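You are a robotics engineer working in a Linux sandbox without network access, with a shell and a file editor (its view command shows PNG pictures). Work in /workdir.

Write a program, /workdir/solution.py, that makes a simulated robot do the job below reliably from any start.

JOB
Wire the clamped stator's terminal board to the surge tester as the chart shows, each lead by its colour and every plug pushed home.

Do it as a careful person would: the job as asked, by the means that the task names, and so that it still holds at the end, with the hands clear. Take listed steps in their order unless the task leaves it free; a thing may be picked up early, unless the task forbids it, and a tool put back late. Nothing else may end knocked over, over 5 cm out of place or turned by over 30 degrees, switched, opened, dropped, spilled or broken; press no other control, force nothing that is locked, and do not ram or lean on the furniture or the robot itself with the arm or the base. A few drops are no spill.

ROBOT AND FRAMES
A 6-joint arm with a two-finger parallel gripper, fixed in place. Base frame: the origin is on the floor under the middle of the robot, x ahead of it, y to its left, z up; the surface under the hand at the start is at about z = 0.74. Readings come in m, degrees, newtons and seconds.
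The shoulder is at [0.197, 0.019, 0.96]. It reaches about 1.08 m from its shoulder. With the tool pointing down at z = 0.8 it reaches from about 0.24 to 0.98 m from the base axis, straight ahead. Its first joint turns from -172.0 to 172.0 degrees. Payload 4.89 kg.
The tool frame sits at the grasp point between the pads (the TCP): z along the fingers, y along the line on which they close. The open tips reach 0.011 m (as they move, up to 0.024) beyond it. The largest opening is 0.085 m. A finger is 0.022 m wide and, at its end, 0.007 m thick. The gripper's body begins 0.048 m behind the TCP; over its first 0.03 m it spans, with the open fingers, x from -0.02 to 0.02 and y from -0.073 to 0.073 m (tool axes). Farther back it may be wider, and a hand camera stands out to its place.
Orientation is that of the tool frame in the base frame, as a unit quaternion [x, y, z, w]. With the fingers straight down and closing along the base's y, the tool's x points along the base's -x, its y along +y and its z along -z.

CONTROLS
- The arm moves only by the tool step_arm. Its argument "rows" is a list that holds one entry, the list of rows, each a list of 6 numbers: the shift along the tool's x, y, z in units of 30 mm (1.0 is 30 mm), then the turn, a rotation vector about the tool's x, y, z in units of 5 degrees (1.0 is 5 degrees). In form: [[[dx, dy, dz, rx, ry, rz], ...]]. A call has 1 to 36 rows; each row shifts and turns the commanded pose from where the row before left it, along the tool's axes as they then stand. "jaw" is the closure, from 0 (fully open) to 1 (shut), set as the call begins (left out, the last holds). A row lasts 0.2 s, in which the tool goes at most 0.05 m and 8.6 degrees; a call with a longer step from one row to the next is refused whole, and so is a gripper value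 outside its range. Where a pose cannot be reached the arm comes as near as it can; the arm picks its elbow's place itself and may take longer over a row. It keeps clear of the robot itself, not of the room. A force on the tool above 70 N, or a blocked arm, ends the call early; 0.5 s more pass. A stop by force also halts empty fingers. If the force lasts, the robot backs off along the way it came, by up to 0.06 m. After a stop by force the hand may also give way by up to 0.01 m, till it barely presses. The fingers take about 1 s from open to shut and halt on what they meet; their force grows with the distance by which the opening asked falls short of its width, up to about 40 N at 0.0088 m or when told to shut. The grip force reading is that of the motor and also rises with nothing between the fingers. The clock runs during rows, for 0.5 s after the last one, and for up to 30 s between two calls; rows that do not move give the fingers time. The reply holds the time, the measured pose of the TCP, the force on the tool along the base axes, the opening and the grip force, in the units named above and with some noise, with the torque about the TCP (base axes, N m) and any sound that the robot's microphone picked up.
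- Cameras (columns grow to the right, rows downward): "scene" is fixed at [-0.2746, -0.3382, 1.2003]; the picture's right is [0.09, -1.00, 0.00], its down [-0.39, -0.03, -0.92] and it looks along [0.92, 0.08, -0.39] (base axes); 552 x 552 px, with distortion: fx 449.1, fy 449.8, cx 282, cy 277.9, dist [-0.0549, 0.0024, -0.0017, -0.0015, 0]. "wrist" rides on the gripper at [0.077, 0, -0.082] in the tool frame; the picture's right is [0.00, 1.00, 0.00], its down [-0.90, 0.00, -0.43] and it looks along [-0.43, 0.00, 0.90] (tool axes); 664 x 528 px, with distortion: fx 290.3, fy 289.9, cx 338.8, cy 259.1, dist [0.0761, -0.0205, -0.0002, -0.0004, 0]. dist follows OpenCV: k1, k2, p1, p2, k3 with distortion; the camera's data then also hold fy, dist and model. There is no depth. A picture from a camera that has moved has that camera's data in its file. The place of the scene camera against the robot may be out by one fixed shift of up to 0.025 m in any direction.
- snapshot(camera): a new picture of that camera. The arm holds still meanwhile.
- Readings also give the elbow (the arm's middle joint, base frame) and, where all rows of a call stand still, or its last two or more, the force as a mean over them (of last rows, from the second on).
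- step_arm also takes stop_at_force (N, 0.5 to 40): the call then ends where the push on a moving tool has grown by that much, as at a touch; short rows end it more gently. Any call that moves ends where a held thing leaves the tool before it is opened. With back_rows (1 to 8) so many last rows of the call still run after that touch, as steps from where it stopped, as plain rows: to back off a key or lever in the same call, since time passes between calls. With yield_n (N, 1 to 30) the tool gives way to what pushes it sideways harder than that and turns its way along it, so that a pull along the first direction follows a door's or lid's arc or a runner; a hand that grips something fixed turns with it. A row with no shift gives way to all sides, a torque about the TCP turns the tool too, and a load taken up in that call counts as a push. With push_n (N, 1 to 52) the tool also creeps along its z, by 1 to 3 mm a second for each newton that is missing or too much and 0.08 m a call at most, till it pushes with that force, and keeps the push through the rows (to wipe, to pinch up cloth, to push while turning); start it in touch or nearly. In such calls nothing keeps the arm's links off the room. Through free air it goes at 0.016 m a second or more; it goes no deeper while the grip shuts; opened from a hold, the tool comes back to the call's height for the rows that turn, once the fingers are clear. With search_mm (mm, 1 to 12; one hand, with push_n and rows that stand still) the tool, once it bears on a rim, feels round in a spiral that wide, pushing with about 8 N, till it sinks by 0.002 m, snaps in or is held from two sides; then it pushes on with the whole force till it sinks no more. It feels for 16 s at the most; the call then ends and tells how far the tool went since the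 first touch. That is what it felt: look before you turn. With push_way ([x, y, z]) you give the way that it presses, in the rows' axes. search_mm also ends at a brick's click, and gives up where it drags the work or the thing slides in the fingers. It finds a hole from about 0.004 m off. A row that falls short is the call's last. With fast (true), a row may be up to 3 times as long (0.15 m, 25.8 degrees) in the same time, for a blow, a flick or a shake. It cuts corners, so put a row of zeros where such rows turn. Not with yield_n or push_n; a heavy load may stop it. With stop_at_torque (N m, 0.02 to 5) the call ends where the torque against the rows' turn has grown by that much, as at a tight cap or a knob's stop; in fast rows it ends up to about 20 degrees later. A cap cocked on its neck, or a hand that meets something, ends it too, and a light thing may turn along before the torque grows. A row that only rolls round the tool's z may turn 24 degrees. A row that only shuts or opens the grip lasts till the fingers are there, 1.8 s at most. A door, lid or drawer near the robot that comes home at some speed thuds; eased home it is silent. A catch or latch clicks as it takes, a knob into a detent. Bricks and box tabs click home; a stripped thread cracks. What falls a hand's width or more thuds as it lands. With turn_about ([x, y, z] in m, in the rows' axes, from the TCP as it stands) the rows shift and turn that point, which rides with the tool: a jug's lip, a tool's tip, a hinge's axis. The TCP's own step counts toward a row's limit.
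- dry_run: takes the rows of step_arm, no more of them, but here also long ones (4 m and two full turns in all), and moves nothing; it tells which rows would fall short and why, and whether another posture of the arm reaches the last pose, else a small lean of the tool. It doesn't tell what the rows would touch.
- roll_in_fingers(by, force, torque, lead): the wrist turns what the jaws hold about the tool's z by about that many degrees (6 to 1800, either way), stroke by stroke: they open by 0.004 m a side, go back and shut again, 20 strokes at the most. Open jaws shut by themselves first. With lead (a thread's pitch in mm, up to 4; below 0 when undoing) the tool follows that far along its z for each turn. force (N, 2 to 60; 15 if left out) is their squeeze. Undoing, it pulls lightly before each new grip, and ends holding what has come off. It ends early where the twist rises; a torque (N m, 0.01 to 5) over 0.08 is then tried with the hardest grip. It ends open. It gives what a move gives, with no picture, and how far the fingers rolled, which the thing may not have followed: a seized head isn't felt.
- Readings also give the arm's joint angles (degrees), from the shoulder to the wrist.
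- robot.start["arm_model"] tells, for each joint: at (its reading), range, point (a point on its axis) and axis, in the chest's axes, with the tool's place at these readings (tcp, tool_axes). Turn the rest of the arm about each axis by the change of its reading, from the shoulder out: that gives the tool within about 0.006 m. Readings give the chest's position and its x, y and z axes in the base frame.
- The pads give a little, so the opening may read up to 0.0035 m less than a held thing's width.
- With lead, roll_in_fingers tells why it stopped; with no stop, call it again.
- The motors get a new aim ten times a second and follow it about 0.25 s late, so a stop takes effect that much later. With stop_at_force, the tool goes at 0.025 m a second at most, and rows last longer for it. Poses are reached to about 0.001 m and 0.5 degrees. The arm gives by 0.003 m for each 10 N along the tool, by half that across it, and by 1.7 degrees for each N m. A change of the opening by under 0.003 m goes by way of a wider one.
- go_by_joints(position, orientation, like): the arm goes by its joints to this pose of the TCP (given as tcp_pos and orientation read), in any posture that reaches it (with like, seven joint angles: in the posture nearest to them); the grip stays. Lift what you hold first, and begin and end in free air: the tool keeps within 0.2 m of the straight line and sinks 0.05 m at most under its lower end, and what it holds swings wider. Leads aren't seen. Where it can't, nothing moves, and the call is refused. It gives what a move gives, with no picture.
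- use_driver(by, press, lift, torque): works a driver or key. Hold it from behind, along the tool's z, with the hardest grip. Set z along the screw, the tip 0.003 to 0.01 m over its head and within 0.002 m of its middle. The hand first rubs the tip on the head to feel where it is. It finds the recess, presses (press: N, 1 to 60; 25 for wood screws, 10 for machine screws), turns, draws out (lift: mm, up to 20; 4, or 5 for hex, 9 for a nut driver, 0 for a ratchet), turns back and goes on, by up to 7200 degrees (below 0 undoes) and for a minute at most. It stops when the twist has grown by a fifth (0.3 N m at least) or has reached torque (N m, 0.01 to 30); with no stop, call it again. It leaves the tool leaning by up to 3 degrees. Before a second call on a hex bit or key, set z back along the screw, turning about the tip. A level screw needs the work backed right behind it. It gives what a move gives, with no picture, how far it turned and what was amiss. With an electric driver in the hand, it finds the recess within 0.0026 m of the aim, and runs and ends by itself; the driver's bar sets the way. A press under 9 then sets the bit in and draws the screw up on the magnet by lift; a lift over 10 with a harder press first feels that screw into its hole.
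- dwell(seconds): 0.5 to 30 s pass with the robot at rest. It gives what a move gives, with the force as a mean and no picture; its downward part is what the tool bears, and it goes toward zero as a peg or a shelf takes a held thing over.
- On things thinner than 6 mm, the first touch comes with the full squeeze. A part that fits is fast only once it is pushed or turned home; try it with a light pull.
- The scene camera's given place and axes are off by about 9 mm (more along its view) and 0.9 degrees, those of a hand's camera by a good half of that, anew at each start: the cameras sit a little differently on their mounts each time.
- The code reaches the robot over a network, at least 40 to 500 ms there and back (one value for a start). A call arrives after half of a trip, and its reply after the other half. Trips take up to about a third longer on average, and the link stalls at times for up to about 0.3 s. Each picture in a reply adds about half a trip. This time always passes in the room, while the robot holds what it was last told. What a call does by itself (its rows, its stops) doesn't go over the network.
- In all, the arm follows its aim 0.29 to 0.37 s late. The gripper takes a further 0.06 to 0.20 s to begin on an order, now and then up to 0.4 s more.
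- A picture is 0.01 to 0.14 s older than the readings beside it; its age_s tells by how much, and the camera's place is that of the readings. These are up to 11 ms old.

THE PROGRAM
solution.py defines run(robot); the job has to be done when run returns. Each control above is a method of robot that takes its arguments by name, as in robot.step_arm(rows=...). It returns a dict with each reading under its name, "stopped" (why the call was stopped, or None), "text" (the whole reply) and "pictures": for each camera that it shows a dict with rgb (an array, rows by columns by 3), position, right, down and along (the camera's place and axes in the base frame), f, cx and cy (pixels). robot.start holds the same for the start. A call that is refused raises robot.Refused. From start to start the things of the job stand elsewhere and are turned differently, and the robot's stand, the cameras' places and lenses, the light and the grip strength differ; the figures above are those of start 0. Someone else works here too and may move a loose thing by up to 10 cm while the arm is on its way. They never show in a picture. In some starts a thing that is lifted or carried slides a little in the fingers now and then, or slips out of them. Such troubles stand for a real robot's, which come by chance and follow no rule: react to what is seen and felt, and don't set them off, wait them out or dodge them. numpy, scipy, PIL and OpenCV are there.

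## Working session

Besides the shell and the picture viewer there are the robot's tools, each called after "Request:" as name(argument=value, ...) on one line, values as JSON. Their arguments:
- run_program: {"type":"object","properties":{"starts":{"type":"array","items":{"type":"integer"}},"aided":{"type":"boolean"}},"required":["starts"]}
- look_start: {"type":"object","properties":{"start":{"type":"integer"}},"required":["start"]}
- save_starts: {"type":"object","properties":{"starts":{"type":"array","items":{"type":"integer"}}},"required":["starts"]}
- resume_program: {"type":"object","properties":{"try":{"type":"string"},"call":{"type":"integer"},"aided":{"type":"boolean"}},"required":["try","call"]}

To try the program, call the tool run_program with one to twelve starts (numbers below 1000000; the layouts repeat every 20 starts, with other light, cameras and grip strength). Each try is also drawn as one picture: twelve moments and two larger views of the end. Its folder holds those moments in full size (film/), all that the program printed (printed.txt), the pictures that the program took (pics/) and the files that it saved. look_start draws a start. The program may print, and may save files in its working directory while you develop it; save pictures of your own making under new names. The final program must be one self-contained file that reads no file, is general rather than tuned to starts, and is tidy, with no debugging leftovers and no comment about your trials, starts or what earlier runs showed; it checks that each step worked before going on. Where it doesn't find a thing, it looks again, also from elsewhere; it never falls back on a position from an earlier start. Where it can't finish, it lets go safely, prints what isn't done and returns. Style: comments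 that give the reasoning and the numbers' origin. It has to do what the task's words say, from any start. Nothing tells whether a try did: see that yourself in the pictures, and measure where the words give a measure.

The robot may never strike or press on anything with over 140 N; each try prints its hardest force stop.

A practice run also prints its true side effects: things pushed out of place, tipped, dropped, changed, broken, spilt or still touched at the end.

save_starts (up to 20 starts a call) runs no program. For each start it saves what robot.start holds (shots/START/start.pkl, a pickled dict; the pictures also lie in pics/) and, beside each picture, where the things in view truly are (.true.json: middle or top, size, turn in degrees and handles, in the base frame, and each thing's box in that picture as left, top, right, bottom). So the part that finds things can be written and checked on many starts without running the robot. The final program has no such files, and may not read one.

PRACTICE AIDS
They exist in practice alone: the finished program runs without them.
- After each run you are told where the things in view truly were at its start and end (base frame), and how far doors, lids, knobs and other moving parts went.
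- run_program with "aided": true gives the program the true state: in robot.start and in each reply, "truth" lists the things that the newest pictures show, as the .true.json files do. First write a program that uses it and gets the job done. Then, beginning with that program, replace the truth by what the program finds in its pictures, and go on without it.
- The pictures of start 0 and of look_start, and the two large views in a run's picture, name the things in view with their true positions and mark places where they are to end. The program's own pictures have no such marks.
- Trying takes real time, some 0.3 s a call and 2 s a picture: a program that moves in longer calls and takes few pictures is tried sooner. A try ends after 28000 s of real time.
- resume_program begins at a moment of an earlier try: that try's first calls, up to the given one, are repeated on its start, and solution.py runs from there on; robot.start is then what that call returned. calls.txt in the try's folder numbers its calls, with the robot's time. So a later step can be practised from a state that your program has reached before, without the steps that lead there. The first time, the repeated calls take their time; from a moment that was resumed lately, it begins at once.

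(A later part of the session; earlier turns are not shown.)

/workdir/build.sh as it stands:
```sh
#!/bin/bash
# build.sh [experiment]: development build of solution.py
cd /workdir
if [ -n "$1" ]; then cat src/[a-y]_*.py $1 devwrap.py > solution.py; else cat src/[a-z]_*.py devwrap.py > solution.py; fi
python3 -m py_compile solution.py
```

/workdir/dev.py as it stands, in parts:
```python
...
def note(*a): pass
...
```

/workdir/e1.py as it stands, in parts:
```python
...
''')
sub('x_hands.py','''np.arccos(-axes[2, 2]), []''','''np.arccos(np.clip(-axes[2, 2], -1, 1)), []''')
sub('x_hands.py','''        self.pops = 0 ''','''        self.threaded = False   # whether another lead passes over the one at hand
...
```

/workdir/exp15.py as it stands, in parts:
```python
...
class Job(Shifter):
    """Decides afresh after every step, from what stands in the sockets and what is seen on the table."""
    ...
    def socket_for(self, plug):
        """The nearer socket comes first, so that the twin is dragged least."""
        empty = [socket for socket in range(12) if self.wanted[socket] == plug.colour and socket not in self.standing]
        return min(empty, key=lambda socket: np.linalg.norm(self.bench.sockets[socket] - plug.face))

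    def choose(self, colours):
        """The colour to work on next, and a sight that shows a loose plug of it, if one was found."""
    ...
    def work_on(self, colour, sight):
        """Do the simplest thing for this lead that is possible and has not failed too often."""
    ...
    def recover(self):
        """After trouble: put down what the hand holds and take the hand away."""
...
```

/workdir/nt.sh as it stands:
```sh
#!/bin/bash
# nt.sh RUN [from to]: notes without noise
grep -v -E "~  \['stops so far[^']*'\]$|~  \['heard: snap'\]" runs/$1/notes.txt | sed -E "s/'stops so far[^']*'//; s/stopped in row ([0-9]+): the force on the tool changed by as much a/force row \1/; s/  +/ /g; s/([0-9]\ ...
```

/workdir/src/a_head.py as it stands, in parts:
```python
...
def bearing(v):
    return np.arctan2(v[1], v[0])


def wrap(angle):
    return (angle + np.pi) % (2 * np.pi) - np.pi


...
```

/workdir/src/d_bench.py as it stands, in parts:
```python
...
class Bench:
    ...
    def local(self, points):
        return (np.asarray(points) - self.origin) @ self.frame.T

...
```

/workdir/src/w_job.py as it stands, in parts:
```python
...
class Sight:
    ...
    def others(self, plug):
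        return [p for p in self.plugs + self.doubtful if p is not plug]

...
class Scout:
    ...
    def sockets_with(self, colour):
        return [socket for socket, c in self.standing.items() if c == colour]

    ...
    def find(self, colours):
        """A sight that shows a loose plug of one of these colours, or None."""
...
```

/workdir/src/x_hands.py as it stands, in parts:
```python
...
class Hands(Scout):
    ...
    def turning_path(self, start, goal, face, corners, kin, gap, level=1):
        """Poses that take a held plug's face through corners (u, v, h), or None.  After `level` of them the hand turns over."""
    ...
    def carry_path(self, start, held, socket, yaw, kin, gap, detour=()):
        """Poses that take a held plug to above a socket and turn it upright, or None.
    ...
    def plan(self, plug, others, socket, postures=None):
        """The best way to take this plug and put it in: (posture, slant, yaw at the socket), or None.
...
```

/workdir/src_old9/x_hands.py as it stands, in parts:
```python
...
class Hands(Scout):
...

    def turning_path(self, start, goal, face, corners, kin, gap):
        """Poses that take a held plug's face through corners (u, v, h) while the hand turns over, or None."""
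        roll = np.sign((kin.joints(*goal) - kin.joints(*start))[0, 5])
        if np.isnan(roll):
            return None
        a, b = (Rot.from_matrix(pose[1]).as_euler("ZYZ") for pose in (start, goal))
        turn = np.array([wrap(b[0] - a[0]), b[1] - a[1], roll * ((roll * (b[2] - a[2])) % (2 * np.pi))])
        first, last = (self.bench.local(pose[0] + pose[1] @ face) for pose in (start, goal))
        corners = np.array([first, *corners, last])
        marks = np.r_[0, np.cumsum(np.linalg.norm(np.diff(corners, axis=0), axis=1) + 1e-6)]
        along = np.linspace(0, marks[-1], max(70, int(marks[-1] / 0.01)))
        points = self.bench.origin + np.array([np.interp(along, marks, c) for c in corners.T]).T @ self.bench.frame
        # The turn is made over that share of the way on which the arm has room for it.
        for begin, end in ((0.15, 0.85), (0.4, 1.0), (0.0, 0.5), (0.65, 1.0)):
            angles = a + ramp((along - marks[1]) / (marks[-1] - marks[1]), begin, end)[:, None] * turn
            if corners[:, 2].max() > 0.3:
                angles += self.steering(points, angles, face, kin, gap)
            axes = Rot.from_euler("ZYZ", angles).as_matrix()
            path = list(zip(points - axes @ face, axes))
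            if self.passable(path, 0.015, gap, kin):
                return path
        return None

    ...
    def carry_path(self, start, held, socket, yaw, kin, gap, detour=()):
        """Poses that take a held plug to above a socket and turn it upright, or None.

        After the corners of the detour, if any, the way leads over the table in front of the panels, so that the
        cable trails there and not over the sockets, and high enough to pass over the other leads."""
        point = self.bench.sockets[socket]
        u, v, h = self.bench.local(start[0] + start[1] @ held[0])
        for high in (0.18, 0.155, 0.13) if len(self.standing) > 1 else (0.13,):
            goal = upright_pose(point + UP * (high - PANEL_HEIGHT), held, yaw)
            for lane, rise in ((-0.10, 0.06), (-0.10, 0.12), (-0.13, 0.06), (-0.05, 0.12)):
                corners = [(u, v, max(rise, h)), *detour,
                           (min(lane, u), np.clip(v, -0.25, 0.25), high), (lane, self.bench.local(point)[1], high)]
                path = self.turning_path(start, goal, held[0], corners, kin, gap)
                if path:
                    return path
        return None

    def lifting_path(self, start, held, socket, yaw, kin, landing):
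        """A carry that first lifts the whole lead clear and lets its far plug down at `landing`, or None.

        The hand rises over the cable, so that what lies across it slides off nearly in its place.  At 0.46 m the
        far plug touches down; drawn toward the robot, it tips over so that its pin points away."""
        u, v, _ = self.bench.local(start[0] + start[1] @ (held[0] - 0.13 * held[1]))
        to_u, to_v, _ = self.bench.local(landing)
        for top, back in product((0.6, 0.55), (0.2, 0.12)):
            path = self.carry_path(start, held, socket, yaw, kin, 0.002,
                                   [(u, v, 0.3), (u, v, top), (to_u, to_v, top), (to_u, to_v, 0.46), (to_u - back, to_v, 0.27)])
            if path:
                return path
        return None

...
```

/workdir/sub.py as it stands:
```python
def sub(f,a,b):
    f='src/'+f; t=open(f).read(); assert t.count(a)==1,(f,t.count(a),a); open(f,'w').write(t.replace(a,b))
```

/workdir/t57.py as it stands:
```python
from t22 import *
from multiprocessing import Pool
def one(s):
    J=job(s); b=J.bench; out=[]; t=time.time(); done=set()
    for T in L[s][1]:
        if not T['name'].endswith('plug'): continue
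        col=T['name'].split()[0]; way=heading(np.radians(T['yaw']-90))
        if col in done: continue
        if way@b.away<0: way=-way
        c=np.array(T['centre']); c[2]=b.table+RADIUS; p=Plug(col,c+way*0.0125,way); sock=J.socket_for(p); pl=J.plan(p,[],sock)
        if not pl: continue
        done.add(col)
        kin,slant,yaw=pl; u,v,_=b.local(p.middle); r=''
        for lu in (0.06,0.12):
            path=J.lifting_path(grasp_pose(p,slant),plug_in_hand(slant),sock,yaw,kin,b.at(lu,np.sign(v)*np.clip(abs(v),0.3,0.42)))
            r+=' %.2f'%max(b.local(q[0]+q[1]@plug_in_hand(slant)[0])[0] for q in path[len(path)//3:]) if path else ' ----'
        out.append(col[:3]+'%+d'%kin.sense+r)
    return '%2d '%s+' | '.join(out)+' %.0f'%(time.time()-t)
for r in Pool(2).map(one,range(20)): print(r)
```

```bash
cd /workdir; for s in runs/026_*; do echo == $s; ./nt.sh ${s#runs/} 18 | grep -E " (way|lift|after|twin|trouble) " | sed -E 's/array//g; s/^\[[^]]*\] //'; done
```

```text
== runs/026_start110
lift [0.06 0.36 0.007] True
way [0.15 0.36 0.53] [0.94 0.11 0.32] [(([0.08, 0.35, 0.07]), 3, -165)]
way [0.11 0.36 0.46] [0.98 0.11 0.18] [(([0.06, 0.34, 0.03]), 32, -161)]
way [0.02 0.36 0.42] [0.99 0.12 0.03] [(([-0.21, 0.34, 0.01]), 30, 167)]
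way [-0.02 0.36 0.34] [0.99 0.12 0.03] [(([-0.22, 0.34, -0.08]), 1, -174)]
way [-0.07 0.36 0.27] [0.99 0.12 0.03] [(([-0.21, 0.35, -0.17]), 2, -152)]
way [-0.09 0.31 0.2 ] [1. 0.09 0.01] [(([-0.2 , 0.31, -0.24]), 2, -144)]
way [-0.1 0.25 0.13] [ 0.93 -0.12 -0.34] [(([-0.21, 0.27, -0.29]), 2, -144)]
way [-0.1 0.15 0.13] [ 0.61 -0.17 -0.77] [(([-0.2 , 0.19, -0.25]), 2, -134)]
way [-0.1 0.06 0.13] [ 0.12 -0.07 -0.99] [(([-0.21, 0.13, -0.22]), 2, -137)]
way [-0.03 0.05 0.13] [-0.02 -0.02 -1. ] [(([-0.22, 0.09, -0.18]), 2, -130)]
after [(([-0.03, 0.05, 0.05]), -130), (([-0.21, 0.09, -0.23]), -101)]
lift [ 0.12 -0.39 0.007] True
way [ 0.2 -0.39 0.53] [0.95 0.17 0.25] [(([ 0.13, -0.41, 0.06]), 2, -161)]
way [ 0.15 -0.39 0.46] [0.97 0.24 0.04] [(([ 0.1 , -0.42, 0.03]), 28, -146)]
way [ 0.07 -0.39 0.41] [ 0.98 0.18 -0.05] [(([-0.08, -0.4 , 0.02]), 60, -176)]
way [ 0.02 -0.39 0.32] [ 0.96 0.07 -0.26] [(([-0.22, -0.4 , -0.07]), 4, -177)]
way [-0.02 -0.37 0.24] [ 0.96 -0.09 -0.26] [(([-0.22, -0.39, -0.17]), 2, -145)]
way [-0.06 -0.3 0.19] [ 0.92 0.17 -0.35] [(([-0.21, -0.35, -0.22]), 2, -131)]
way [-0.09 -0.24 0.14] [ 0.67 0.37 -0.65] [(([-0.19, -0.3 , -0.26]), 3, -114)]
way [-0.1 -0.15 0.13] [ 0.48 0.25 -0.84] [(([-0.2 , -0.22, -0.25]), 2, -112)]
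way [-0.07 -0.09 0.13] [ 0.08 0.05 -1. ] [(([-0.21, -0.16, -0.21]), 2, -104)]
way [ 0.03 -0.09 0.13] [-0.01 0.02 -1. ] [(([-0.23, -0.14, -0.14]), 2, -134)]
after [(([ 0.03, -0.09, 0.05]), 128), (([-0.23, -0.14, -0.17]), -111)]
== runs/026_start115
lift [0.06 0.36 0.007] True
way [0.14 0.36 0.55] [0.71 0.38 0.59] [(([0.09, 0.34, 0.06]), 4, -152)]
way [0.11 0.36 0.47] [0.84 0.27 0.46] [(([0.06, 0.34, 0.02]), 44, -163)]
way [0.02 0.36 0.42] [0.9 0.29 0.32] [(([0.06, 0.34, 0.02]), 44, -163)]
way [-0.03 0.36 0.35] [0.96 0.19 0.18] [(([0.06, 0.34, 0.02]), 44, -163)]
way [-0.07 0.36 0.26] [0.99 0.14 0.03] [(([0.06, 0.34, 0.02]), 44, -163)]
way [-0.09 0.31 0.2 ] [0.99 0.12 0.02] [(([0.06, 0.34, 0.02]), 44, -163)]
way [-0.1 0.25 0.13] [ 0.94 -0.1 -0.33] [(([0.06, 0.34, 0.02]), 44, -163)]
way [-0.1 0.16 0.13] [ 0.62 -0.16 -0.77] [(([0.06, 0.34, 0.02]), 44, -163)]
way [-0.1 0.07 0.13] [ 0.12 -0.07 -0.99] [(([0.06, 0.34, 0.02]), 44, -163)]
way [-0.03 0.05 0.13] [-0.01 -0.02 -1. ] [(([0.06, 0.34, 0.02]), 44, -163)]
after [(([-0.03, 0.05, 0.05]), -129), (([0.06, 0.34, 0.02]), -163)]
twin [0.04 0.34 0.01] 57 True
trouble the fingers closed to 0.0 mm, not on what they were meant for alone
== runs/026_start116
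lift [0.15 0.36 0.007] True
way [0.23 0.36 0.52] [ 0.97 -0.05 0.26] [(([0.16, 0.36, 0.06]), 2, -178)]
way [0.19 0.36 0.46] [ 1. -0.05 0.02] [(([0.12, 0.35, 0.03]), 19, -173)]
way [0.11 0.36 0.42] [ 1. -0.05 0.02] [(([-0.05, 0.35, 0.02]), 59, 165)]
way [0.07 0.36 0.34] [ 1. -0.05 0.02] [(([-0.05, 0.35, 0.01]), 68, -105)]
way [0.02 0.36 0.26] [ 1. -0.05 0.02] [(([0.1 , 0.41, 0.01]), 90, -156)]
way [-0.01 0.31 0.2 ] [ 1. -0.09 -0.02] [(([0.1 , 0.41, 0.01]), 90, 27)]
way [-0.04 0.26 0.15] [ 0.9 -0.23 -0.37] [(([0.1 , 0.41, 0.01]), 90, -156)]
way [-0.05 0.19 0.13] [ 0.58 -0.21 -0.79] [(([0.1 , 0.41, 0.01]), 90, -155)]
way [-0.05 0.11 0.13] [ 0.11 -0.07 -0.99] [(([0.11, 0.4 , 0.01]), 90, -145)]
way [-0.03 0.05 0.13] [-0.02 -0.02 -1. ] [(([0.12, 0.37, 0.01]), 90, 68)]
after [(([-0.03, 0.05, 0.05]), -127), (([0.12, 0.37, 0.01]), 68)]
twin [0.12 0.37 0.01] 68 True
lift [ 0.06 -0.36 0.007] True
way [ 0.15 -0.36 0.53] [ 0.87 -0.19 0.46] [(([ 0.1 , -0.35, 0.05]), 3, -153)]
way [ 0.1 -0.36 0.46] [ 0.92 -0.36 0.17] [(([ 0.09, -0.35, 0.02]), 42, -160)]
way [ 0.02 -0.36 0.42] [ 0.87 -0.49 0.05] [(([-0.01, -0.36, 0.01]), 62, -168)]
way [-0.02 -0.36 0.34] [ 0.85 -0.52 -0.07] [(([ 0.05, -0.44, 0.01]), 81, -161)]
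way [-0.07 -0.36 0.26] [ 0.8 -0.55 -0.23] [(([ 0.05, -0.44, 0.01]), 90, -36)]
way [-0.08 -0.3 0.2 ] [ 0.85 -0.5 -0.14] [(([ 0.05, -0.44, 0.01]), 90, -36)]
way [-0.1 -0.23 0.14] [ 0.93 -0.12 -0.34] [(([ 0.05, -0.44, 0.01]), 90, 145)]
way [-0.1 -0.15 0.13] [ 0.62 0.13 -0.77] [(([ 0.05, -0.44, 0.01]), 90, -36)]
way [-0.07 -0.09 0.13] [ 0.12 0.07 -0.99] [(([ 0.05, -0.43, 0.01]), 90, -53)]
way [ 0.03 -0.09 0.13] [-0.02 0.02 -1. ] [(([ 0.05, -0.43, 0.01]), 90, -65)]
after [(([ 0.03, -0.09, 0.05]), 129), (([ 0.05, -0.43, 0.01]), -71)]
twin [ 0.05 -0.42 0.01] -71 True
== runs/026_start121
lift [0.06 0.39 0.007] True
way [0.1 0.39 0.54] [0.7 0.46 0.54] [(([0.04, 0.36, 0.05]), 2, -152)]
way [0.06 0.39 0.46] [0.83 0.36 0.42] [(([0.04, 0.35, 0.03]), 4, -153)]
way [-0.03 0.39 0.42] [0.92 0.23 0.33] [(([-0.09, 0.36, 0.01]), 66, 180)]
way [-0.08 0.39 0.33] [0.96 0.23 0.15] [(([0.06, 0.4 , 0.01]), 70, 158)]
way [-0.12 0.38 0.24] [0.98 0.07 0.19] [(([0.06, 0.4 , 0.01]), 71, 159)]
way [-0.13 0.3 0.18] [ 1. -0.03 -0.06] [(([0.05, 0.4 , 0.01]), 90, 180)]
way [-0.13 0.22 0.13] [ 0.87 -0.18 -0.46] [(([0.05, 0.39, 0.01]), 90, 1)]
way [-0.13 0.13 0.13] [ 0.53 -0.17 -0.83] [(([0.04, 0.39, 0.01]), 90, 31)]
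way [-0.12 0.05 0.13] [ 0.07 -0.05 -1. ] [(([0.03, 0.37, 0.01]), 90, 52)]
way [-0.03 0.05 0.13] [-0.01 -0.01 -1. ] [(([0.03, 0.37, 0.01]), 90, 53)]
after [(([0.03, 0.37, 0.01]), 52), (([-0.03, 0.05, 0.05]), -121)]
twin [0.03 0.37 0.01] 51 True
lift [ 0.09 -0.27 0.007] True
way [ 0.18 -0.27 0.52] [1. 0.08 0.04] [(([ 0.09, -0.28, 0.07]), 2, -172)]
way [ 0.13 -0.27 0.46] [1. 0.08 0.04] [(([ 0.07, -0.29, 0.03]), 29, -167)]
way [ 0.04 -0.27 0.42] [1. 0.08 0.04] [(([-0.08, -0.28, 0.02]), 44, -144)]
way [ 0. -0.27 0.34] [1. 0.08 0.04] [(([-0.02, -0.37, 0.01]), 70, -156)]
way [-0.04 -0.27 0.26] [1. 0.08 0.04] [(([-0.02, -0.37, 0.01]), 70, -153)]
way [-0.08 -0.25 0.18] [ 0.99 0.13 -0.01] [(([-0.02, -0.37, 0.01]), 90, 157)]
way [-0.1 -0.21 0.13] [ 0.89 0.25 -0.38] [(([-0.02, -0.37, 0.01]), 90, 150)]
way [-0.1 -0.13 0.13] [ 0.58 0.21 -0.79] [(([-0.02, -0.37, 0.01]), 90, -45)]
way [-0.06 -0.09 0.13] [ 0.1 0.06 -0.99] [(([-0.02, -0.37, 0.01]), 90, -40)]
way [ 0.03 -0.09 0.13] [-0.02 0.02 -1. ] [(([-0.02, -0.37, 0.01]), 90, -40)]
after [(([ 0.03, -0.09, 0.05]), 133), (([-0.02, -0.37, 0.01]), -40)]
twin [-0.03 -0.36 0.01] -40 True
== runs/026_start208
lift [0.09 0.33 0.007] True
way [0.18 0.33 0.53] [0.78 0.55 0.31] [(([0.12, 0.3 , 0.05]), 8, -151)]
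way [0.14 0.33 0.46] [0.88 0.45 0.16] [(([0.1 , 0.31, 0.02]), 44, -167)]
way [0.06 0.33 0.42] [0.89 0.46 0.01] [(([0.06, 0.31, 0.02]), 58, -146)]
way [0.01 0.33 0.35] [ 0.88 0.45 -0.14] [(([0.06, 0.31, 0.02]), 57, -148)]
way [-0.03 0.33 0.27] [ 0.88 0.46 -0.14] [(([0.06, 0.31, 0.02]), 57, -148)]
way [-0.07 0.3 0.19] [ 0.89 0.44 -0.14] [(([0.06, 0.31, 0.02]), 58, -149)]
way [-0.1 0.25 0.13] [ 0.93 0.11 -0.36] [(([0.06, 0.31, 0.02]), 58, -149)]
way [-0.1 0.16 0.13] [ 0.67 -0.07 -0.74] [(([0.06, 0.31, 0.02]), 57, -149)]
way [-0.1 0.07 0.13] [ 0.23 0.03 -0.97] [(([0.06, 0.31, 0.02]), 57, -149)]
way [-0.03 0.05 0.13] [ 0.1 0.11 -0.99] [(([0.06, 0.31, 0.02]), 57, -149)]
after [(([-0.03, 0.05, 0.05]), -124), (([0.06, 0.31, 0.02]), -148)]
lift [ 0.15 -0.42 0.007] True
way [ 0.24 -0.42 0.52] [ 0.99 -0.08 -0.06] [(([ 0.16, -0.41, 0.06]), 2, -176)]
way [ 0.18 -0.42 0.45] [ 0.99 0.08 -0.09] [(([ 0.14, -0.42, 0.02]), 42, -155)]
way [ 0.09 -0.42 0.4 ] [ 0.97 0.09 -0.23] [(([-0.02, -0.43, 0.02]), 62, -178)]
way [ 0.05 -0.42 0.31] [ 0.97 0.09 -0.23] [(([ 0.02, -0.62, -0.09]), 6, -157)]
way [ 0. -0.4 0.23] [ 0.97 0.09 -0.23] [(([-0.01, -0.62, -0.13]), 3, -138)]
way [-0.04 -0.32 0.19] [ 0.95 0.18 -0.27] [(([-0.02, -0.62, -0.12]), 4, -148)]
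way [-0.09 -0.25 0.14] [ 0.81 0.26 -0.52] [(([-0.05, -0.63, -0.07]), 13, -135)]
way [-0.1 -0.15 0.13] [ 0.54 0.13 -0.83] [(([-0.09, -0.52, 0.01]), 90, -73)]
way [-0.06 -0.1 0.13] [ 0.2 -0.13 -0.97] [(([-0.08, -0.48, 0.01]), 90, -91)]
way [ 0.03 -0.1 0.13] [ 0.15 -0.18 -0.97] [(([-0.08, -0.46, 0.01]), 90, -107)]
after [(([ 0.03, -0.09, 0.05]), 121), (([-0.08, -0.46, 0.01]), -113)]
twin [-0.08 -0.46 0.01] -112 True
```

```bash
cd /workdir && cp src_old9/x_hands.py src/x_hands.py && python3 - <<'E'
from sub import sub
sub('x_hands.py','''    def turning_path(self, start, goal, face, corners, kin, gap):''','''    def turning_path(self, start, goal, face, corners, kin, gap, until=-1):''')
sub('x_hands.py','(along - marks[1]) / (marks[-1] - marks[1])','(along - marks[1]) / (marks[until] - marks[1])')
sub('x_hands.py','path = self.turning_path(start, goal, held[0], corners, kin, gap)','path = self.turning_path(start, goal, held[0], corners, kin, gap, len(detour) or -1)')
sub('x_hands.py','''        for top, back in product((0.6, 0.55), (0.2, 0.12)):
            path = self.carry_path(start, held, socket, yaw, kin, 0.002,
                                   [(u, v, 0.3), (u, v, top), (to_u, to_v, top), (to_u, to_v, 0.46), (to_u - back, to_v, 0.27)])
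''','''        for top, back in product((0.6, 0.55), (0.15, 0.1)):
            path = self.carry_path(start, held, socket, yaw, kin, 0.002,
                                   [(u, v, 0.3), (u, v, top), (to_u, to_v, top), (to_u, to_v, 0.42), (to_u - back, to_v, 0.25)])
''')
E
sed -i 's/for lu in (0.06,0.12)/for lu in (0.06,0.15)/' t57.py; time python3 t57.py; ./build.sh exp15.py
```

```text
 0 red-1 0.06 0.15 | yel-1 0.06 0.15 | blu-1 0.06 0.15 | bla-1 0.06 0.15 | whi+1 0.06 0.15 | gre-1 0.06 0.15 3
 1 red-1 0.06 ---- | yel-1 0.06 0.15 | blu-1 0.06 0.15 | bla-1 0.06 0.15 8
 2 red-1 0.06 0.15 | yel-1 0.06 0.15 | blu-1 0.06 0.15 | bla-1 0.07 0.15 | whi+1 0.06 0.15 3
 3 red-1 0.06 0.15 | yel-1 0.06 0.15 | blu-1 0.06 0.15 | bla-1 0.06 0.15 | whi+1 0.06 0.15 2
 4 red-1 0.06 0.15 | yel-1 0.06 0.15 | blu-1 0.06 0.15 | bla-1 0.06 0.15 | whi+1 0.06 0.15 2
 5 red-1 0.09 0.15 | yel-1 0.06 0.15 | blu-1 0.06 0.15 | bla-1 0.06 0.15 | whi+1 0.06 0.15 2
 6 red+1 0.06 0.15 | yel-1 0.06 0.15 | blu-1 0.06 0.15 | bla-1 0.06 0.15 | whi+1 0.08 0.15 3
 7 red-1 0.06 0.15 | yel-1 0.06 0.15 | blu-1 0.06 0.15 | bla-1 0.06 0.15 | whi+1 0.10 0.15 2
 8 red-1 0.06 0.15 | blu-1 0.06 0.15 | bla-1 0.06 0.15 | whi+1 0.06 0.15 2
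 9 red-1 0.06 0.15 | yel-1 0.06 0.15 | blu-1 0.06 0.15 | whi+1 0.06 0.15 3
10 red-1 0.11 0.15 | yel-1 0.06 0.15 | blu-1 0.06 0.15 | bla-1 0.08 0.15 | whi+1 0.06 0.15 2
11 red-1 0.06 0.15 | yel-1 0.06 0.15 | blu-1 0.06 0.15 | bla-1 0.11 0.15 | whi+1 0.10 0.15 2
12 red-1 0.06 0.15 | yel-1 0.06 0.15 | blu-1 0.06 0.15 | bla-1 0.06 0.15 | whi-1 0.06 0.15 | gre-1 0.06 0.15 3
13 red-1 0.06 0.15 | blu-1 0.06 0.15 | bla-1 0.06 0.15 | whi-1 0.06 0.15 3
14 red-1 0.06 0.15 | yel-1 0.06 0.15 | blu-1 0.06 0.15 | bla-1 0.06 0.15 | whi-1 0.06 0.15 2
15 red+1 0.06 0.15 | yel-1 0.06 0.15 | blu-1 0.06 0.15 | bla-1 0.06 0.15 2
16 red-1 0.06 0.15 | yel-1 0.06 0.15 | blu-1 0.06 0.15 | bla-1 0.12 0.15 | whi-1 0.06 0.15 2
17 red-1 0.06 0.15 | blu-1 0.06 0.15 | whi+1 0.06 0.15 2
18 red-1 0.06 0.15 | blu-1 0.06 0.15 | bla-1 0.06 0.15 | whi-1 0.06 0.15 | gre-1 0.06 0.15 2
19 blu-1 0.06 0.15 | bla-1 0.06 0.15 | gre-1 0.06 0.15 1
real	0m27.112s
user	0m47.795s
sys	0m4.578s
```

Request:
run_program(starts=[110,121,208,116,115,56], aided=true)

```text
start 110: the program ran to its end; ended at 297 s after 107 calls; force stops 0; side effects: none; picture: runs/027_start110/film.png
truly, at the start (base frame, m): red test lead middle [0.81, -0.013, 0.743]; red plug middle [0.927, -0.068, 0.747], turned -102.0 degrees; red plug middle [0.918, -0.104, 0.747], turned -102.0 degrees; yellow test lead middle [0.311, -0.316, 0.743]; yellow plug middle [0.44, -0.371, 0.747], turned -121.0 degrees; yellow plug middle [0.42, -0.404, 0.747], turned -121.0 degrees; blue test lead middle [0.603, 0.104, 0.743]; blue plug middle [0.723, 0.032, 0.747], turned -129.0 degrees; blue plug middle [0.699, 0.003, 0.747], turned -129.0 degrees; black test lead middle [0.249, -0.548, 0.743]; black plug middle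 [0.389, -0.565, 0.747], turned -105.0 degrees; black plug middle [0.379, -0.602, 0.747], turned -105.0 degrees; white test lead middle [0.871, 0.127, 0.743]; white plug middle [0.974, 0.032, 0.747], turned -140.0 degrees; white plug middle [0.945, 0.007, 0.747], turned -140.0 degrees; green test lead middle [0.335, -0.405, 0.743]
truly, at the end (base frame, m): red test lead middle [0.816, -0.007, 0.743]; red plug middle [0.927, -0.068, 0.748], turned -102.0 degrees; red plug middle [0.918, -0.105, 0.748], turned -106.0 degrees; yellow test lead middle [0.343, -0.225, 0.769]; yellow plug middle [0.497, -0.233, 0.793], turned -1.0 degrees; yellow plug middle [0.148, -0.315, 0.748], turned 110.0 degrees; blue test lead middle [0.653, 0.026, 0.775]; blue plug middle [0.561, -0.096, 0.793], turned 95.0 degrees; blue plug middle [0.838, 0.005, 0.748], turned 33.0 degrees; black test lead middle [0.249, -0.548, 0.743]; black plug middle [0.389, -0.565, 0.747], turned -105.0 degrees; black plug middle [0.379, -0.602, 0.747], turned -105.0 degrees; white test lead middle [0.872, 0.127, 0.743]; white plug middle [0.974, 0.032, 0.747], turned -140.0 degrees; white plug middle [0.95, 0.011, 0.748], turned -141.0 degrees; green test lead middle [0.335, -0.405, 0.743]
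Not done: no lead is wired

start 121: the program ran to its end; ended at 313 s after 108 calls; force stops 0; side effects: none; picture: runs/027_start121/film.png
truly, at the start (base frame, m): red test lead middle [0.848, 0.123, 0.743]; red plug middle [0.965, 0.046, 0.747], turned -131.0 degrees; red plug middle [0.94, 0.017, 0.747], turned -131.0 degrees; yellow test lead middle [0.477, -0.312, 0.743]; yellow plug middle [0.595, -0.388, 0.747], turned -131.0 degrees; yellow plug middle [0.57, -0.417, 0.747], turned -131.0 degrees; blue test lead middle [0.874, 0.012, 0.743]; blue plug middle [0.992, -0.064, 0.747], turned -131.0 degrees; blue plug middle [0.967, -0.093, 0.747], turned -131.0 degrees; black test lead middle [0.389, -0.41, 0.746]; black plug middle [0.446, -0.537, 0.748], turned 19.0 degrees; black plug middle [0.398, -0.547, 0.748], turned 2.0 degrees; white test lead middle [1.034, 0.107, 0.743]; white plug middle [1.117, -0.006, 0.747], turned -152.0 degrees; white plug middle [1.083, -0.024, 0.747], turned -152.0 degrees; green test lead middle [0.372, -0.436, 0.747]
truly, at the end (base frame, m): red test lead middle [0.847, 0.123, 0.743]; red plug middle [0.964, 0.045, 0.748], turned -129.0 degrees; red plug middle [0.939, 0.017, 0.747], turned -131.0 degrees; yellow test lead middle [0.534, -0.218, 0.768]; yellow plug middle [0.638, -0.233, 0.793], turned -10.0 degrees; yellow plug middle [0.506, -0.382, 0.747], turned -174.0 degrees; blue test lead middle [0.77, 0.026, 0.778]; blue plug middle [0.702, -0.096, 0.793], turned 97.0 degrees; blue plug middle [0.972, 0.073, 0.749], turned 110.0 degrees; black test lead middle [0.389, -0.41, 0.746]; black plug middle [0.446, -0.537, 0.748], turned 19.0 degrees; black plug middle [0.398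, -0.547, 0.748], turned 2.0 degrees; white test lead middle [1.035, 0.107, 0.743]; white plug middle [1.117, -0.006, 0.747], turned -152.0 degrees; white plug middle [1.083, -0.024, 0.747], turned -153.0 degrees; green test lead middle [0.372, -0.436, 0.747]
Not done: no lead is wired

start 208: the program ran to its end; ended at 326 s after 104 calls; force stops 0; side effects: none; picture: runs/027_start208/film.png
truly, at the start (base frame, m): red test lead middle [0.851, -0.001, 0.743]; red plug middle [0.988, -0.03, 0.747], turned -110.0 degrees; red plug middle [0.975, -0.066, 0.747], turned -110.0 degrees; yellow test lead middle [0.41, -0.301, 0.743]; yellow plug middle [0.529, -0.375, 0.747], turned -130.0 degrees; yellow plug middle [0.505, -0.405, 0.747], turned -130.0 degrees; blue test lead middle [0.771, -0.016, 0.744]; blue plug middle [0.893, -0.069, 0.747], turned -108.0 degrees; blue plug middle [0.881, -0.106, 0.747], turned -108.0 degrees; black test lead middle [0.414, -0.426, 0.743]; black plug middle [0.522, -0.516, 0.747], turned -138.0 degrees; black plug middle [0.494, -0.542, 0.747], turned -138.0 degrees; white test lead middle [0.909, 0.179, 0.743]; white plug middle [1.01, 0.081, 0.747], turned -142.0 degrees; white plug middle [0.98, 0.058, 0.747], turned -142.0 degrees; green test lead middle [0.293, -0.294, 0.743]
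truly, at the end (base frame, m): red test lead middle [0.851, -0.001, 0.743]; red plug middle [0.988, -0.03, 0.747], turned -110.0 degrees; red plug middle [0.975, -0.066, 0.747], turned -110.0 degrees; yellow test lead middle [0.427, -0.292, 0.771]; yellow plug middle [0.568, -0.233, 0.794], turned 4.0 degrees; yellow plug middle [0.34, -0.478, 0.748], turned 170.0 degrees; blue test lead middle [0.707, 0.076, 0.744]; blue plug middle [0.801, -0.018, 0.748], turned -123.0 degrees; blue plug middle [0.85, 0.059, 0.748], turned -95.0 degrees; black test lead middle [0.414, -0.426, 0.743]; black plug middle [0.522, -0.516, 0.748], turned -138.0 degrees; black plug middle [0.494, -0.542, 0.747], turned -138.0 degrees; white test lead middle [0.909, 0.179, 0.743]; white plug middle [1.01, 0.081, 0.747], turned -142.0 degrees; white plug middle [0.98, 0.058, 0.747], turned -142.0 degrees; green test lead middle [0.293, -0.294, 0.743]
Not done: no lead is wired

start 116: the program ran to its end; ended at 371 s after 124 calls; force stops 0; side effects: none; picture: runs/027_start116/film.png
truly, at the start (base frame, m): red test lead middle [0.688, -0.219, 0.743]; red plug middle [0.807, -0.291, 0.747], turned -129.0 degrees; red plug middle [0.784, -0.321, 0.747], turned -129.0 degrees; yellow test lead middle [0.183, -0.534, 0.743]; yellow plug middle [0.314, -0.582, 0.747], turned -118.0 degrees; yellow plug middle [0.299, -0.615, 0.748], turned -118.0 degrees; blue test lead middle [0.629, -0.264, 0.743]; blue plug middle [0.736, -0.354, 0.747], turned -138.0 degrees; blue plug middle [0.708, -0.38, 0.747], turned -138.0 degrees; black test lead middle [0.278, -0.688, 0.743]; black plug middle [0.332, -0.818, 0.747], turned -165.0 degrees; black plug middle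 [0.295, -0.828, 0.747], turned -165.0 degrees; white test lead middle [0.699, -0.025, 0.743]; white plug middle [0.809, -0.113, 0.747], turned -136.0 degrees; white plug middle [0.781, -0.139, 0.747], turned -136.0 degrees; green test lead middle [0.257, -0.606, 0.745]
truly, at the end (base frame, m): red test lead middle [0.687, -0.218, 0.743]; red plug middle [0.807, -0.291, 0.747], turned -129.0 degrees; red plug middle [0.783, -0.32, 0.747], turned -128.0 degrees; yellow test lead middle [0.237, -0.514, 0.771]; yellow plug middle [0.391, -0.48, 0.793], turned -5.0 degrees; yellow plug middle [0.066, -0.648, 0.748], turned 118.0 degrees; blue test lead middle [0.381, -0.231, 0.722]; blue plug middle [0.455, -0.343, 0.793], turned 98.0 degrees; blue plug middle [0.347, -0.195, 0.506], turned 126.0 degrees; black test lead middle [0.272, -0.689, 0.743]; black plug middle [0.331, -0.816, 0.748], turned -164.0 degrees; black plug middle [0.295, -0.828, 0.748], turned -165.0 degrees; white test lead middle [0.699, -0.025, 0.743]; white plug middle [0.809, -0.113, 0.747], turned -136.0 degrees; white plug middle [0.781, -0.139, 0.747], turned -136.0 degrees; green test lead middle [0.26, -0.582, 0.744]
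Not done: no lead is wired

start 115: the program ran to its end; ended at 250 s after 85 calls; force stops 0; side effects: none; picture: runs/027_start115/film.png
truly, at the start (base frame, m): red test lead middle [0.903, 0.065, 0.743]; red plug middle [1.022, -0.009, 0.747], turned -130.0 degrees; red plug middle [0.997, -0.038, 0.747], turned -130.0 degrees; yellow test lead middle [0.489, -0.211, 0.743]; yellow plug middle [0.547, -0.34, 0.747], turned -160.0 degrees; yellow plug middle [0.51, -0.347, 0.747], turned -164.0 degrees; blue test lead middle [0.867, -0.02, 0.743]; blue plug middle [0.98, -0.099, 0.747], turned -127.0 degrees; blue plug middle [0.957, -0.129, 0.747], turned -127.0 degrees; black test lead middle [0.233, -0.399, 0.743]; black plug middle [0.37, -0.427, 0.747], turned -110.0 degrees; black plug middle [0.357, -0.463, 0.747], turned -110.0 degrees; white test lead middle [1.005, 0.05, 0.743]; white plug middle [1.121, -0.029, 0.747], turned -132.0 degrees; white plug middle [1.095, -0.058, 0.747], turned -132.0 degrees; green test lead middle [0.473, -0.32, 0.743]
truly, at the end (base frame, m): red test lead middle [0.903, 0.065, 0.743]; red plug middle [1.022, -0.009, 0.747], turned -130.0 degrees; red plug middle [0.997, -0.038, 0.747], turned -130.0 degrees; yellow test lead middle [0.502, -0.241, 0.743]; yellow plug middle [0.555, -0.394, 0.747], turned -157.0 degrees; yellow plug middle [0.508, -0.349, 0.748], turned -162.0 degrees; blue test lead middle [0.771, 0.045, 0.777]; blue plug middle [0.702, -0.095, 0.793], turned 96.0 degrees; blue plug middle [0.969, 0.131, 0.748], turned 98.0 degrees; black test lead middle [0.233, -0.399, 0.743]; black plug middle [0.37, -0.427, 0.747], turned -110.0 degrees; black plug middle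 [0.357, -0.463, 0.747], turned -110.0 degrees; white test lead middle [1.005, 0.049, 0.743]; white plug middle [1.122, -0.03, 0.747], turned -132.0 degrees; white plug middle [1.095, -0.058, 0.747], turned -132.0 degrees; green test lead middle [0.471, -0.32, 0.743]
Not done: no lead is wired

start 56: the program ran to its end; ended at 299 s after 108 calls; force stops 0; side effects: none; picture: runs/027_start56/film.png
truly, at the start (base frame, m): red test lead middle [0.688, -0.219, 0.743]; red plug middle [0.807, -0.291, 0.747], turned -129.0 degrees; red plug middle [0.784, -0.321, 0.747], turned -129.0 degrees; yellow test lead middle [0.183, -0.534, 0.743]; yellow plug middle [0.314, -0.582, 0.747], turned -118.0 degrees; yellow plug middle [0.299, -0.615, 0.748], turned -118.0 degrees; blue test lead middle [0.629, -0.264, 0.743]; blue plug middle [0.736, -0.354, 0.747], turned -138.0 degrees; blue plug middle [0.708, -0.38, 0.747], turned -138.0 degrees; black test lead middle [0.278, -0.688, 0.743]; black plug middle [0.332, -0.818, 0.747], turned -165.0 degrees; black plug middle [0.295, -0.828, 0.747], turned -165.0 degrees; white test lead middle [0.699, -0.025, 0.743]; white plug middle [0.809, -0.113, 0.747], turned -136.0 degrees; white plug middle [0.781, -0.139, 0.747], turned -136.0 degrees; green test lead middle [0.257, -0.606, 0.745]
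truly, at the end (base frame, m): red test lead middle [0.688, -0.219, 0.743]; red plug middle [0.807, -0.291, 0.747], turned -129.0 degrees; red plug middle [0.784, -0.321, 0.747], turned -129.0 degrees; yellow test lead middle [0.246, -0.518, 0.771]; yellow plug middle [0.391, -0.48, 0.793], turned -5.0 degrees; yellow plug middle [0.107, -0.678, 0.748], turned 135.0 degrees; blue test lead middle [0.392, -0.286, 0.775]; blue plug middle [0.454, -0.343, 0.793], turned 95.0 degrees; blue plug middle [0.505, -0.216, 0.748], turned -51.0 degrees; black test lead middle [0.276, -0.689, 0.743]; black plug middle [0.332, -0.818, 0.747], turned -165.0 degrees; black plug middle [0.295, -0.828, 0.747], turned -165.0 degrees; white test lead middle [0.699, -0.025, 0.743]; white plug middle [0.809, -0.113, 0.747], turned -136.0 degrees; white plug middle [0.781, -0.139, 0.747], turned -136.0 degrees; green test lead middle [0.269, -0.578, 0.744]
Not done: no lead is wired
```

```bash
cd /workdir; cat > ways.sh <<'E'
#!/bin/bash
for s in runs/$1_*; do echo == $s; ./nt.sh ${s#runs/} 18 | grep -E " (way|lift|twin|trouble) " | sed -E 's/array//g; s/^\[[^]]*\] //; s/[(),]//g; s/  +/ /g; s/^way //; s/0\././g'; done
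E
chmod +x ways.sh; ./ways.sh 027
```

```text
== runs/027_start110
lift [.06 .36 .007] True
[.06 .36 .51] [ .28 .47 -.84] [[.01 .35 .13] 2 -131]
[.06 .36 .42] [ .18 .31 -.93] [[.03 .36 .04] 3 -142]
[-. .36 .35] [ .12 .21 -.97] [[-. .36 .02] 47 -154]
[-.06 .36 .28] [ .07 .11 -.99] [[.1 .31 .01] 70 -155]
[-.09 .34 .23] [-.01 -.02 -1. ] [[.1 .32 .01] 90 168]
[-.1 .28 .17] [-.01 -.02 -1. ] [[.1 .32 .01] 90 168]
[-.1 .22 .13] [-.01 -.02 -1. ] [[.1 .32 .01] 90 168]
[-.1 .13 .13] [-.01 -.02 -1. ] [[.1 .32 .01] 90 168]
[-.1 .06 .13] [-.01 -.02 -1. ] [[.1 .32 .01] 90 168]
[-.03 .05 .13] [-.01 -.02 -1. ] [[.1 .32 .01] 90 168]
twin [.1 .32 .01] -11 True
lift [ .12 -.39 .007] True
[ .12 -.39 .51] [ .27 -.3 -.91] [[ .09 -.41 .12] 2 172]
[ .12 -.39 .42] [ .13 -.12 -.98] [[ .09 -.42 .03] 2 -172]
[ .06 -.39 .35] [ .04 -.04 -1. ] [[-.01 -.42 .02] 56 175]
[-. -.39 .28] [-.02 .03 -1. ] [[-.19 -.43 .01] 82 179]
[-.05 -.35 .22] [-.02 .03 -1. ] [[-.19 -.43 .01] 90 -172]
[-.08 -.28 .17] [-.02 .03 -1. ] [[-.19 -.44 .01] 90 -131]
[-.1 -.21 .13] [-.02 .03 -1. ] [[-.19 -.44 .01] 90 49]
[-.1 -.13 .13] [-.02 .03 -1. ] [[-.19 -.44 .01] 90 65]
[-.05 -.09 .13] [-.02 .03 -1. ] [[-.18 -.42 .01] 90 -100]
[ .03 -.09 .13] [-.02 .03 -1. ] [[-.17 -.4 .01] 90 -115]
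twin [-.16 -.4 .01] -115 True
== runs/027_start115
lift [.06 .42 .007] True
[.06 .42 .53] [ .75 .47 -.47] [[-.02 .4 .12] 4 -75]
[.06 .42 .44] [ .34 .7 -.63] [[-.02 .38 .05] 4 -60]
[.01 .42 .36] [ .23 .62 -.75] [[-.02 .39 .02] 43 -59]
[-.05 .42 .29] [ .16 .43 -.89] [[-.08 .39 .01] 66 -81]
[-.09 .4 .23] [ .09 .2 -.98] [[.01 .42 .01] 90 -171]
[-.1 .32 .18] [ .06 .11 -.99] [[.01 .41 .01] 90 -166]
[-.1 .25 .13] [-.01 -.02 -1. ] [[.01 .41 .01] 90 -151]
[-.1 .16 .13] [-.01 -.02 -1. ] [[.01 .41 .01] 90 -138]
[-.1 .06 .13] [-.01 -.02 -1. ] [[. .4 .01] 90 -127]
[-.03 .05 .13] [-.01 -.02 -1. ] [[. .4 .01] 90 -127]
twin [. .4 .01] 54 True
trouble the fingers closed to 3.5 mm not on what they were meant for alone
== runs/027_start116
lift [.15 .36 .007] True
[.15 .36 .51] [ .39 .29 -.87] [[.11 .37 .12] 2 -158]
[.15 .36 .42] [ .31 .26 -.91] [[.12 .37 .04] 2 -159]
[.09 .36 .35] [ .18 .2 -.96] [[.09 .37 .02] 50 -173]
[.03 .36 .28] [ .02 .02 -1. ] [[-.2 .24 .01] 60 -150]
[-.02 .33 .22] [-.02 -.02 -1. ] [[-.22 .38 -.1 ] 1 -165]
[-.07 .28 .17] [-.02 -.02 -1. ] [[-.22 .34 -.17] 2 -141]
[-.1 .22 .13] [-.02 -.02 -1. ] [[-.21 .27 -.22] 2 -133]
[-.1 .14 .13] [-.02 -.02 -1. ] [[-.21 .19 -.22] 2 -133]
[-.1 .06 .13] [-.02 -.02 -1. ] [[-.21 .11 -.22] 2 -133]
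[-.03 .05 .13] [-.02 -.02 -1. ] [[-.22 .09 -.18] 2 -125]
lift [ .06 -.36 .007] True
[ .06 -.36 .51] [ .26 -.48 -.84] [[ .02 -.37 .13] 1 -143]
[ .06 -.36 .42] [ .18 -.3 -.94] [[ .03 -.38 .04] 2 -131]
[ . -.36 .35] [ .06 -.11 -.99] [[-.11 -.39 .03] 27 -114]
[-.06 -.36 .29] [-.01 .03 -1. ] [[-.07 -.61 -.02] 23 -112]
[-.09 -.34 .23] [-.01 .03 -1. ] [[-.08 -.62 -.05] 18 -111]
[-.1 -.27 .18] [-.01 .02 -1. ] [[-.08 -.62 -.04] 25 -102]
[-.1 -.21 .13] [-.02 .02 -1. ] [[-.08 -.63 -.01] 59 -98]
[-.1 -.13 .13] [-.02 .02 -1. ] [[-.09 -.49 .01] 90 -76]
[-.06 -.09 .13] [-.02 .02 -1. ] [[-.09 -.45 .01] 90 -83]
[ .03 -.09 .13] [-.02 .02 -1. ] [[-.09 -.44 .01] 90 -100]
twin [-.09 -.44 .01] -107 True
== runs/027_start121
lift [.06 .39 .007] True
[.06 .39 .53] [ .86 .28 -.42] [[-.02 .39 .11] 3 -84]
[.06 .39 .44] [ .43 .52 -.73] [[-.01 .38 .05] 3 -76]
[.02 .39 .36] [ .2 .55 -.81] [[-.02 .37 .02] 37 -72]
[-.02 .39 .28] [ .17 .31 -.94] [[-.03 .37 .01] 67 -73]
[-.06 .35 .22] [ .12 .21 -.97] [[.08 .39 .01] 90 -174]
[-.09 .28 .16] [-. . -1.] [[.08 .39 .01] 90 -166]
[-.1 .22 .13] [-.01 -.02 -1. ] [[.08 .39 .01] 90 -153]
[-.1 .14 .13] [-.02 -.02 -1. ] [[.07 .37 .01] 90 -140]
[-.1 .05 .13] [-.02 -.02 -1. ] [[.05 .36 .01] 86 -126]
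[-.03 .05 .13] [-.02 -.02 -1. ] [[.05 .36 .01] 86 -119]
twin [.05 .36 .01] 59 False
lift [ .09 -.27 .007] True
[ .09 -.27 .51] [ .37 -.26 -.89] [[ .06 -.29 .13] 2 -168]
[ .09 -.27 .43] [ .22 -.13 -.97] [[ .07 -.3 .05] 2 -153]
[ .05 -.27 .37] [ .18 -.19 -.96] [[ .04 -.3 .02] 46 -155]
[-.01 -.27 .31] [ .07 -.06 -1. ] [[ .04 -.31 .01] 70 -137]
[-.06 -.27 .25] [-.03 .03 -1. ] [[ .04 -.31 .01] 90 -163]
[-.09 -.25 .17] [-.03 .03 -1. ] [[ .04 -.3 .01] 90 16]
[-.1 -.2 .13] [-.03 .03 -1. ] [[ .04 -.3 .01] 90 16]
[-.1 -.12 .13] [-.03 .03 -1. ] [[ .04 -.3 .01] 90 -4]
[-.05 -.09 .13] [-.03 .03 -1. ] [[ .04 -.3 .01] 90 -17]
[ .03 -.09 .13] [-.03 .03 -1. ] [[ .04 -.29 .01] 90 -30]
twin [ .03 -.29 .01] -39 True
== runs/027_start208
trouble the fingers closed to 6.3 mm not on what they were meant for alone
lift [ .09 -.42 .007] True
[ .09 -.42 .51] [ .29 -.32 -.9 ] [[ .07 -.45 .13] 2 -160]
[ .09 -.42 .42] [ .19 -.22 -.96] [[ .08 -.45 .04] 3 -155]
[ .03 -.42 .35] [ .1 -.11 -.99] [[-.01 -.49 .02] 54 -166]
[-.03 -.42 .28] [ .1 -.11 -.99] [[ .17 -.56 .01] 70 -142]
[-.07 -.38 .23] [ .1 -.11 -.99] [[ .14 -.54 .01] 90 154]
[-.08 -.31 .18] [ .1 -.11 -.99] [[ .1 -.52 .01] 90 -27]
[-.1 -.23 .14] [ .1 -.11 -.99] [[ .09 -.5 .01] 90 -42]
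[-.1 -.14 .13] [ .1 -.11 -.99] [[ .04 -.45 .01] 90 -55]
[-.05 -.09 .13] [ .1 -.11 -.99] [[ .03 -.43 .01] 90 -55]
[ .03 -.09 .13] [ .1 -.11 -.99] [[ .03 -.43 .01] 90 -53]
twin [ .04 -.43 .01] -55 True
== runs/027_start56
lift [.15 .36 .007] True
[.15 .36 .51] [ .39 .29 -.87] [[.11 .37 .12] 3 -153]
[.15 .36 .42] [ .31 .26 -.91] [[.11 .37 .03] 2 -154]
[.09 .36 .35] [ .18 .2 -.96] [[.09 .37 .02] 48 -166]
[.03 .36 .28] [ .02 .02 -1. ] [[-.17 .19 .01] 69 -140]
[-.02 .33 .22] [-.02 -.02 -1. ] [[-.08 .18 .01] 90 -99]
[-.07 .27 .16] [-.02 -.02 -1. ] [[-.08 .18 .01] 90 -87]
[-.1 .22 .13] [-.02 -.02 -1. ] [[-.08 .18 .01] 90 104]
[-.1 .14 .13] [-.02 -.02 -1. ] [[-.08 .18 .01] 90 110]
[-.1 .06 .13] [-.02 -.02 -1. ] [[-.08 .17 .01] 90 71]
[-.03 .05 .13] [-.02 -.02 -1. ] [[-.08 .17 .01] 90 82]
twin [-.08 .17 .01] 85 False
lift [ .06 -.36 .007] True
[ .06 -.36 .51] [ .26 -.48 -.84] [[ .03 -.39 .12] 3 -144]
[ .06 -.36 .42] [ .18 -.31 -.93] [[ .03 -.38 .04] 1 -134]
[ . -.36 .35] [ .06 -.1 -.99] [[-.06 -.38 .02] 47 -124]
[-.06 -.36 .28] [-.01 .03 -1. ] [[ .1 -.48 .01] 69 -71]
[-.09 -.33 .23] [-.01 .03 -1. ] [[-.03 -.5 .01] 90 -48]
[-.1 -.27 .17] [-.01 .02 -1. ] [[-.03 -.5 .01] 90 -48]
[-.1 -.21 .13] [-.01 .02 -1. ] [[-.02 -.5 .01] 90 -49]
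[-.1 -.13 .13] [-.02 .03 -1. ] [[-.03 -.47 .01] 90 -69]
[-.05 -.09 .13] [-.02 .02 -1. ] [[-.04 -.44 .01] 90 -72]
[ .03 -.09 .13] [-.02 .02 -1. ] [[-.04 -.43 .01] 90 -83]
twin [-.03 -.43 .01] -90 True
```

```bash
cd /workdir && cp src_old9/x_hands.py src/x_hands.py && python3 - <<'E'
from sub import sub
sub('x_hands.py','''        for top, back in product((0.6, 0.55), (0.2, 0.12)):
            path = self.carry_path(start, held, socket, yaw, kin, 0.002,
                                   [(u, v, 0.3), (u, v, top), (to_u, to_v, top), (to_u, to_v, 0.46), (to_u - back, to_v, 0.27)])
''','''        for over, top, back in product(to_u + np.array([0.06, 0]), (0.6, 0.55), (0.2, 0.12)):
            path = self.carry_path(start, held, socket, yaw, kin, 0.002,
                                   [(u, v, 0.3), (u, v, top), (over, to_v, top), (over, to_v, 0.46), (over - back, to_v, 0.25)])
''')
E
cat > exp15_tail.py <<'E'

_carry=Job.carry
def carry(self,path,step=0.03,settle=2,wary=False):
    b=self.bench
    H=np.array([b.local(p[0])[2] for p in path])
    if H.max()<0.4: return _carry(self,path,step,settle,wary)
    k=np.flatnonzero(H>0.52)[-1]
    _carry(self,path[:k],step,0,True)
    _carry(self,path[k:],0.042,settle,False)
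Job.carry=carry
def wire(self):
    for cols in (['red','blue','white'],['yellow','black','green']):
      for _ in range(2):
        try:
            self.side=1 if 'red' in cols else -1
            c,s=self.choose(cols); self._col=c
            self.threaded=True
            self.work_on(c,s)
            if not self.sockets_with(c): continue
            b=self.bench
            s=self.find([c])
            for p in s.plugs if s else []:
                if p.colour==c: note('twin',c,b.local(p.middle).round(2),round(np.degrees(wrap(bearing(p.way)-b.yaw))),bool(self.plan(p,s.others(p),self.socket_for(p))))
            if not s: note('twin',c,'LOST')
            break
        except Trouble as t:
            note('trouble',t); self.recover()
    self.wanted=[]
Job.wire=wire
E
cat src/z_run.py exp15_tail.py > exp15.py && ./build.sh exp15.py
```

```text
(no output)
```

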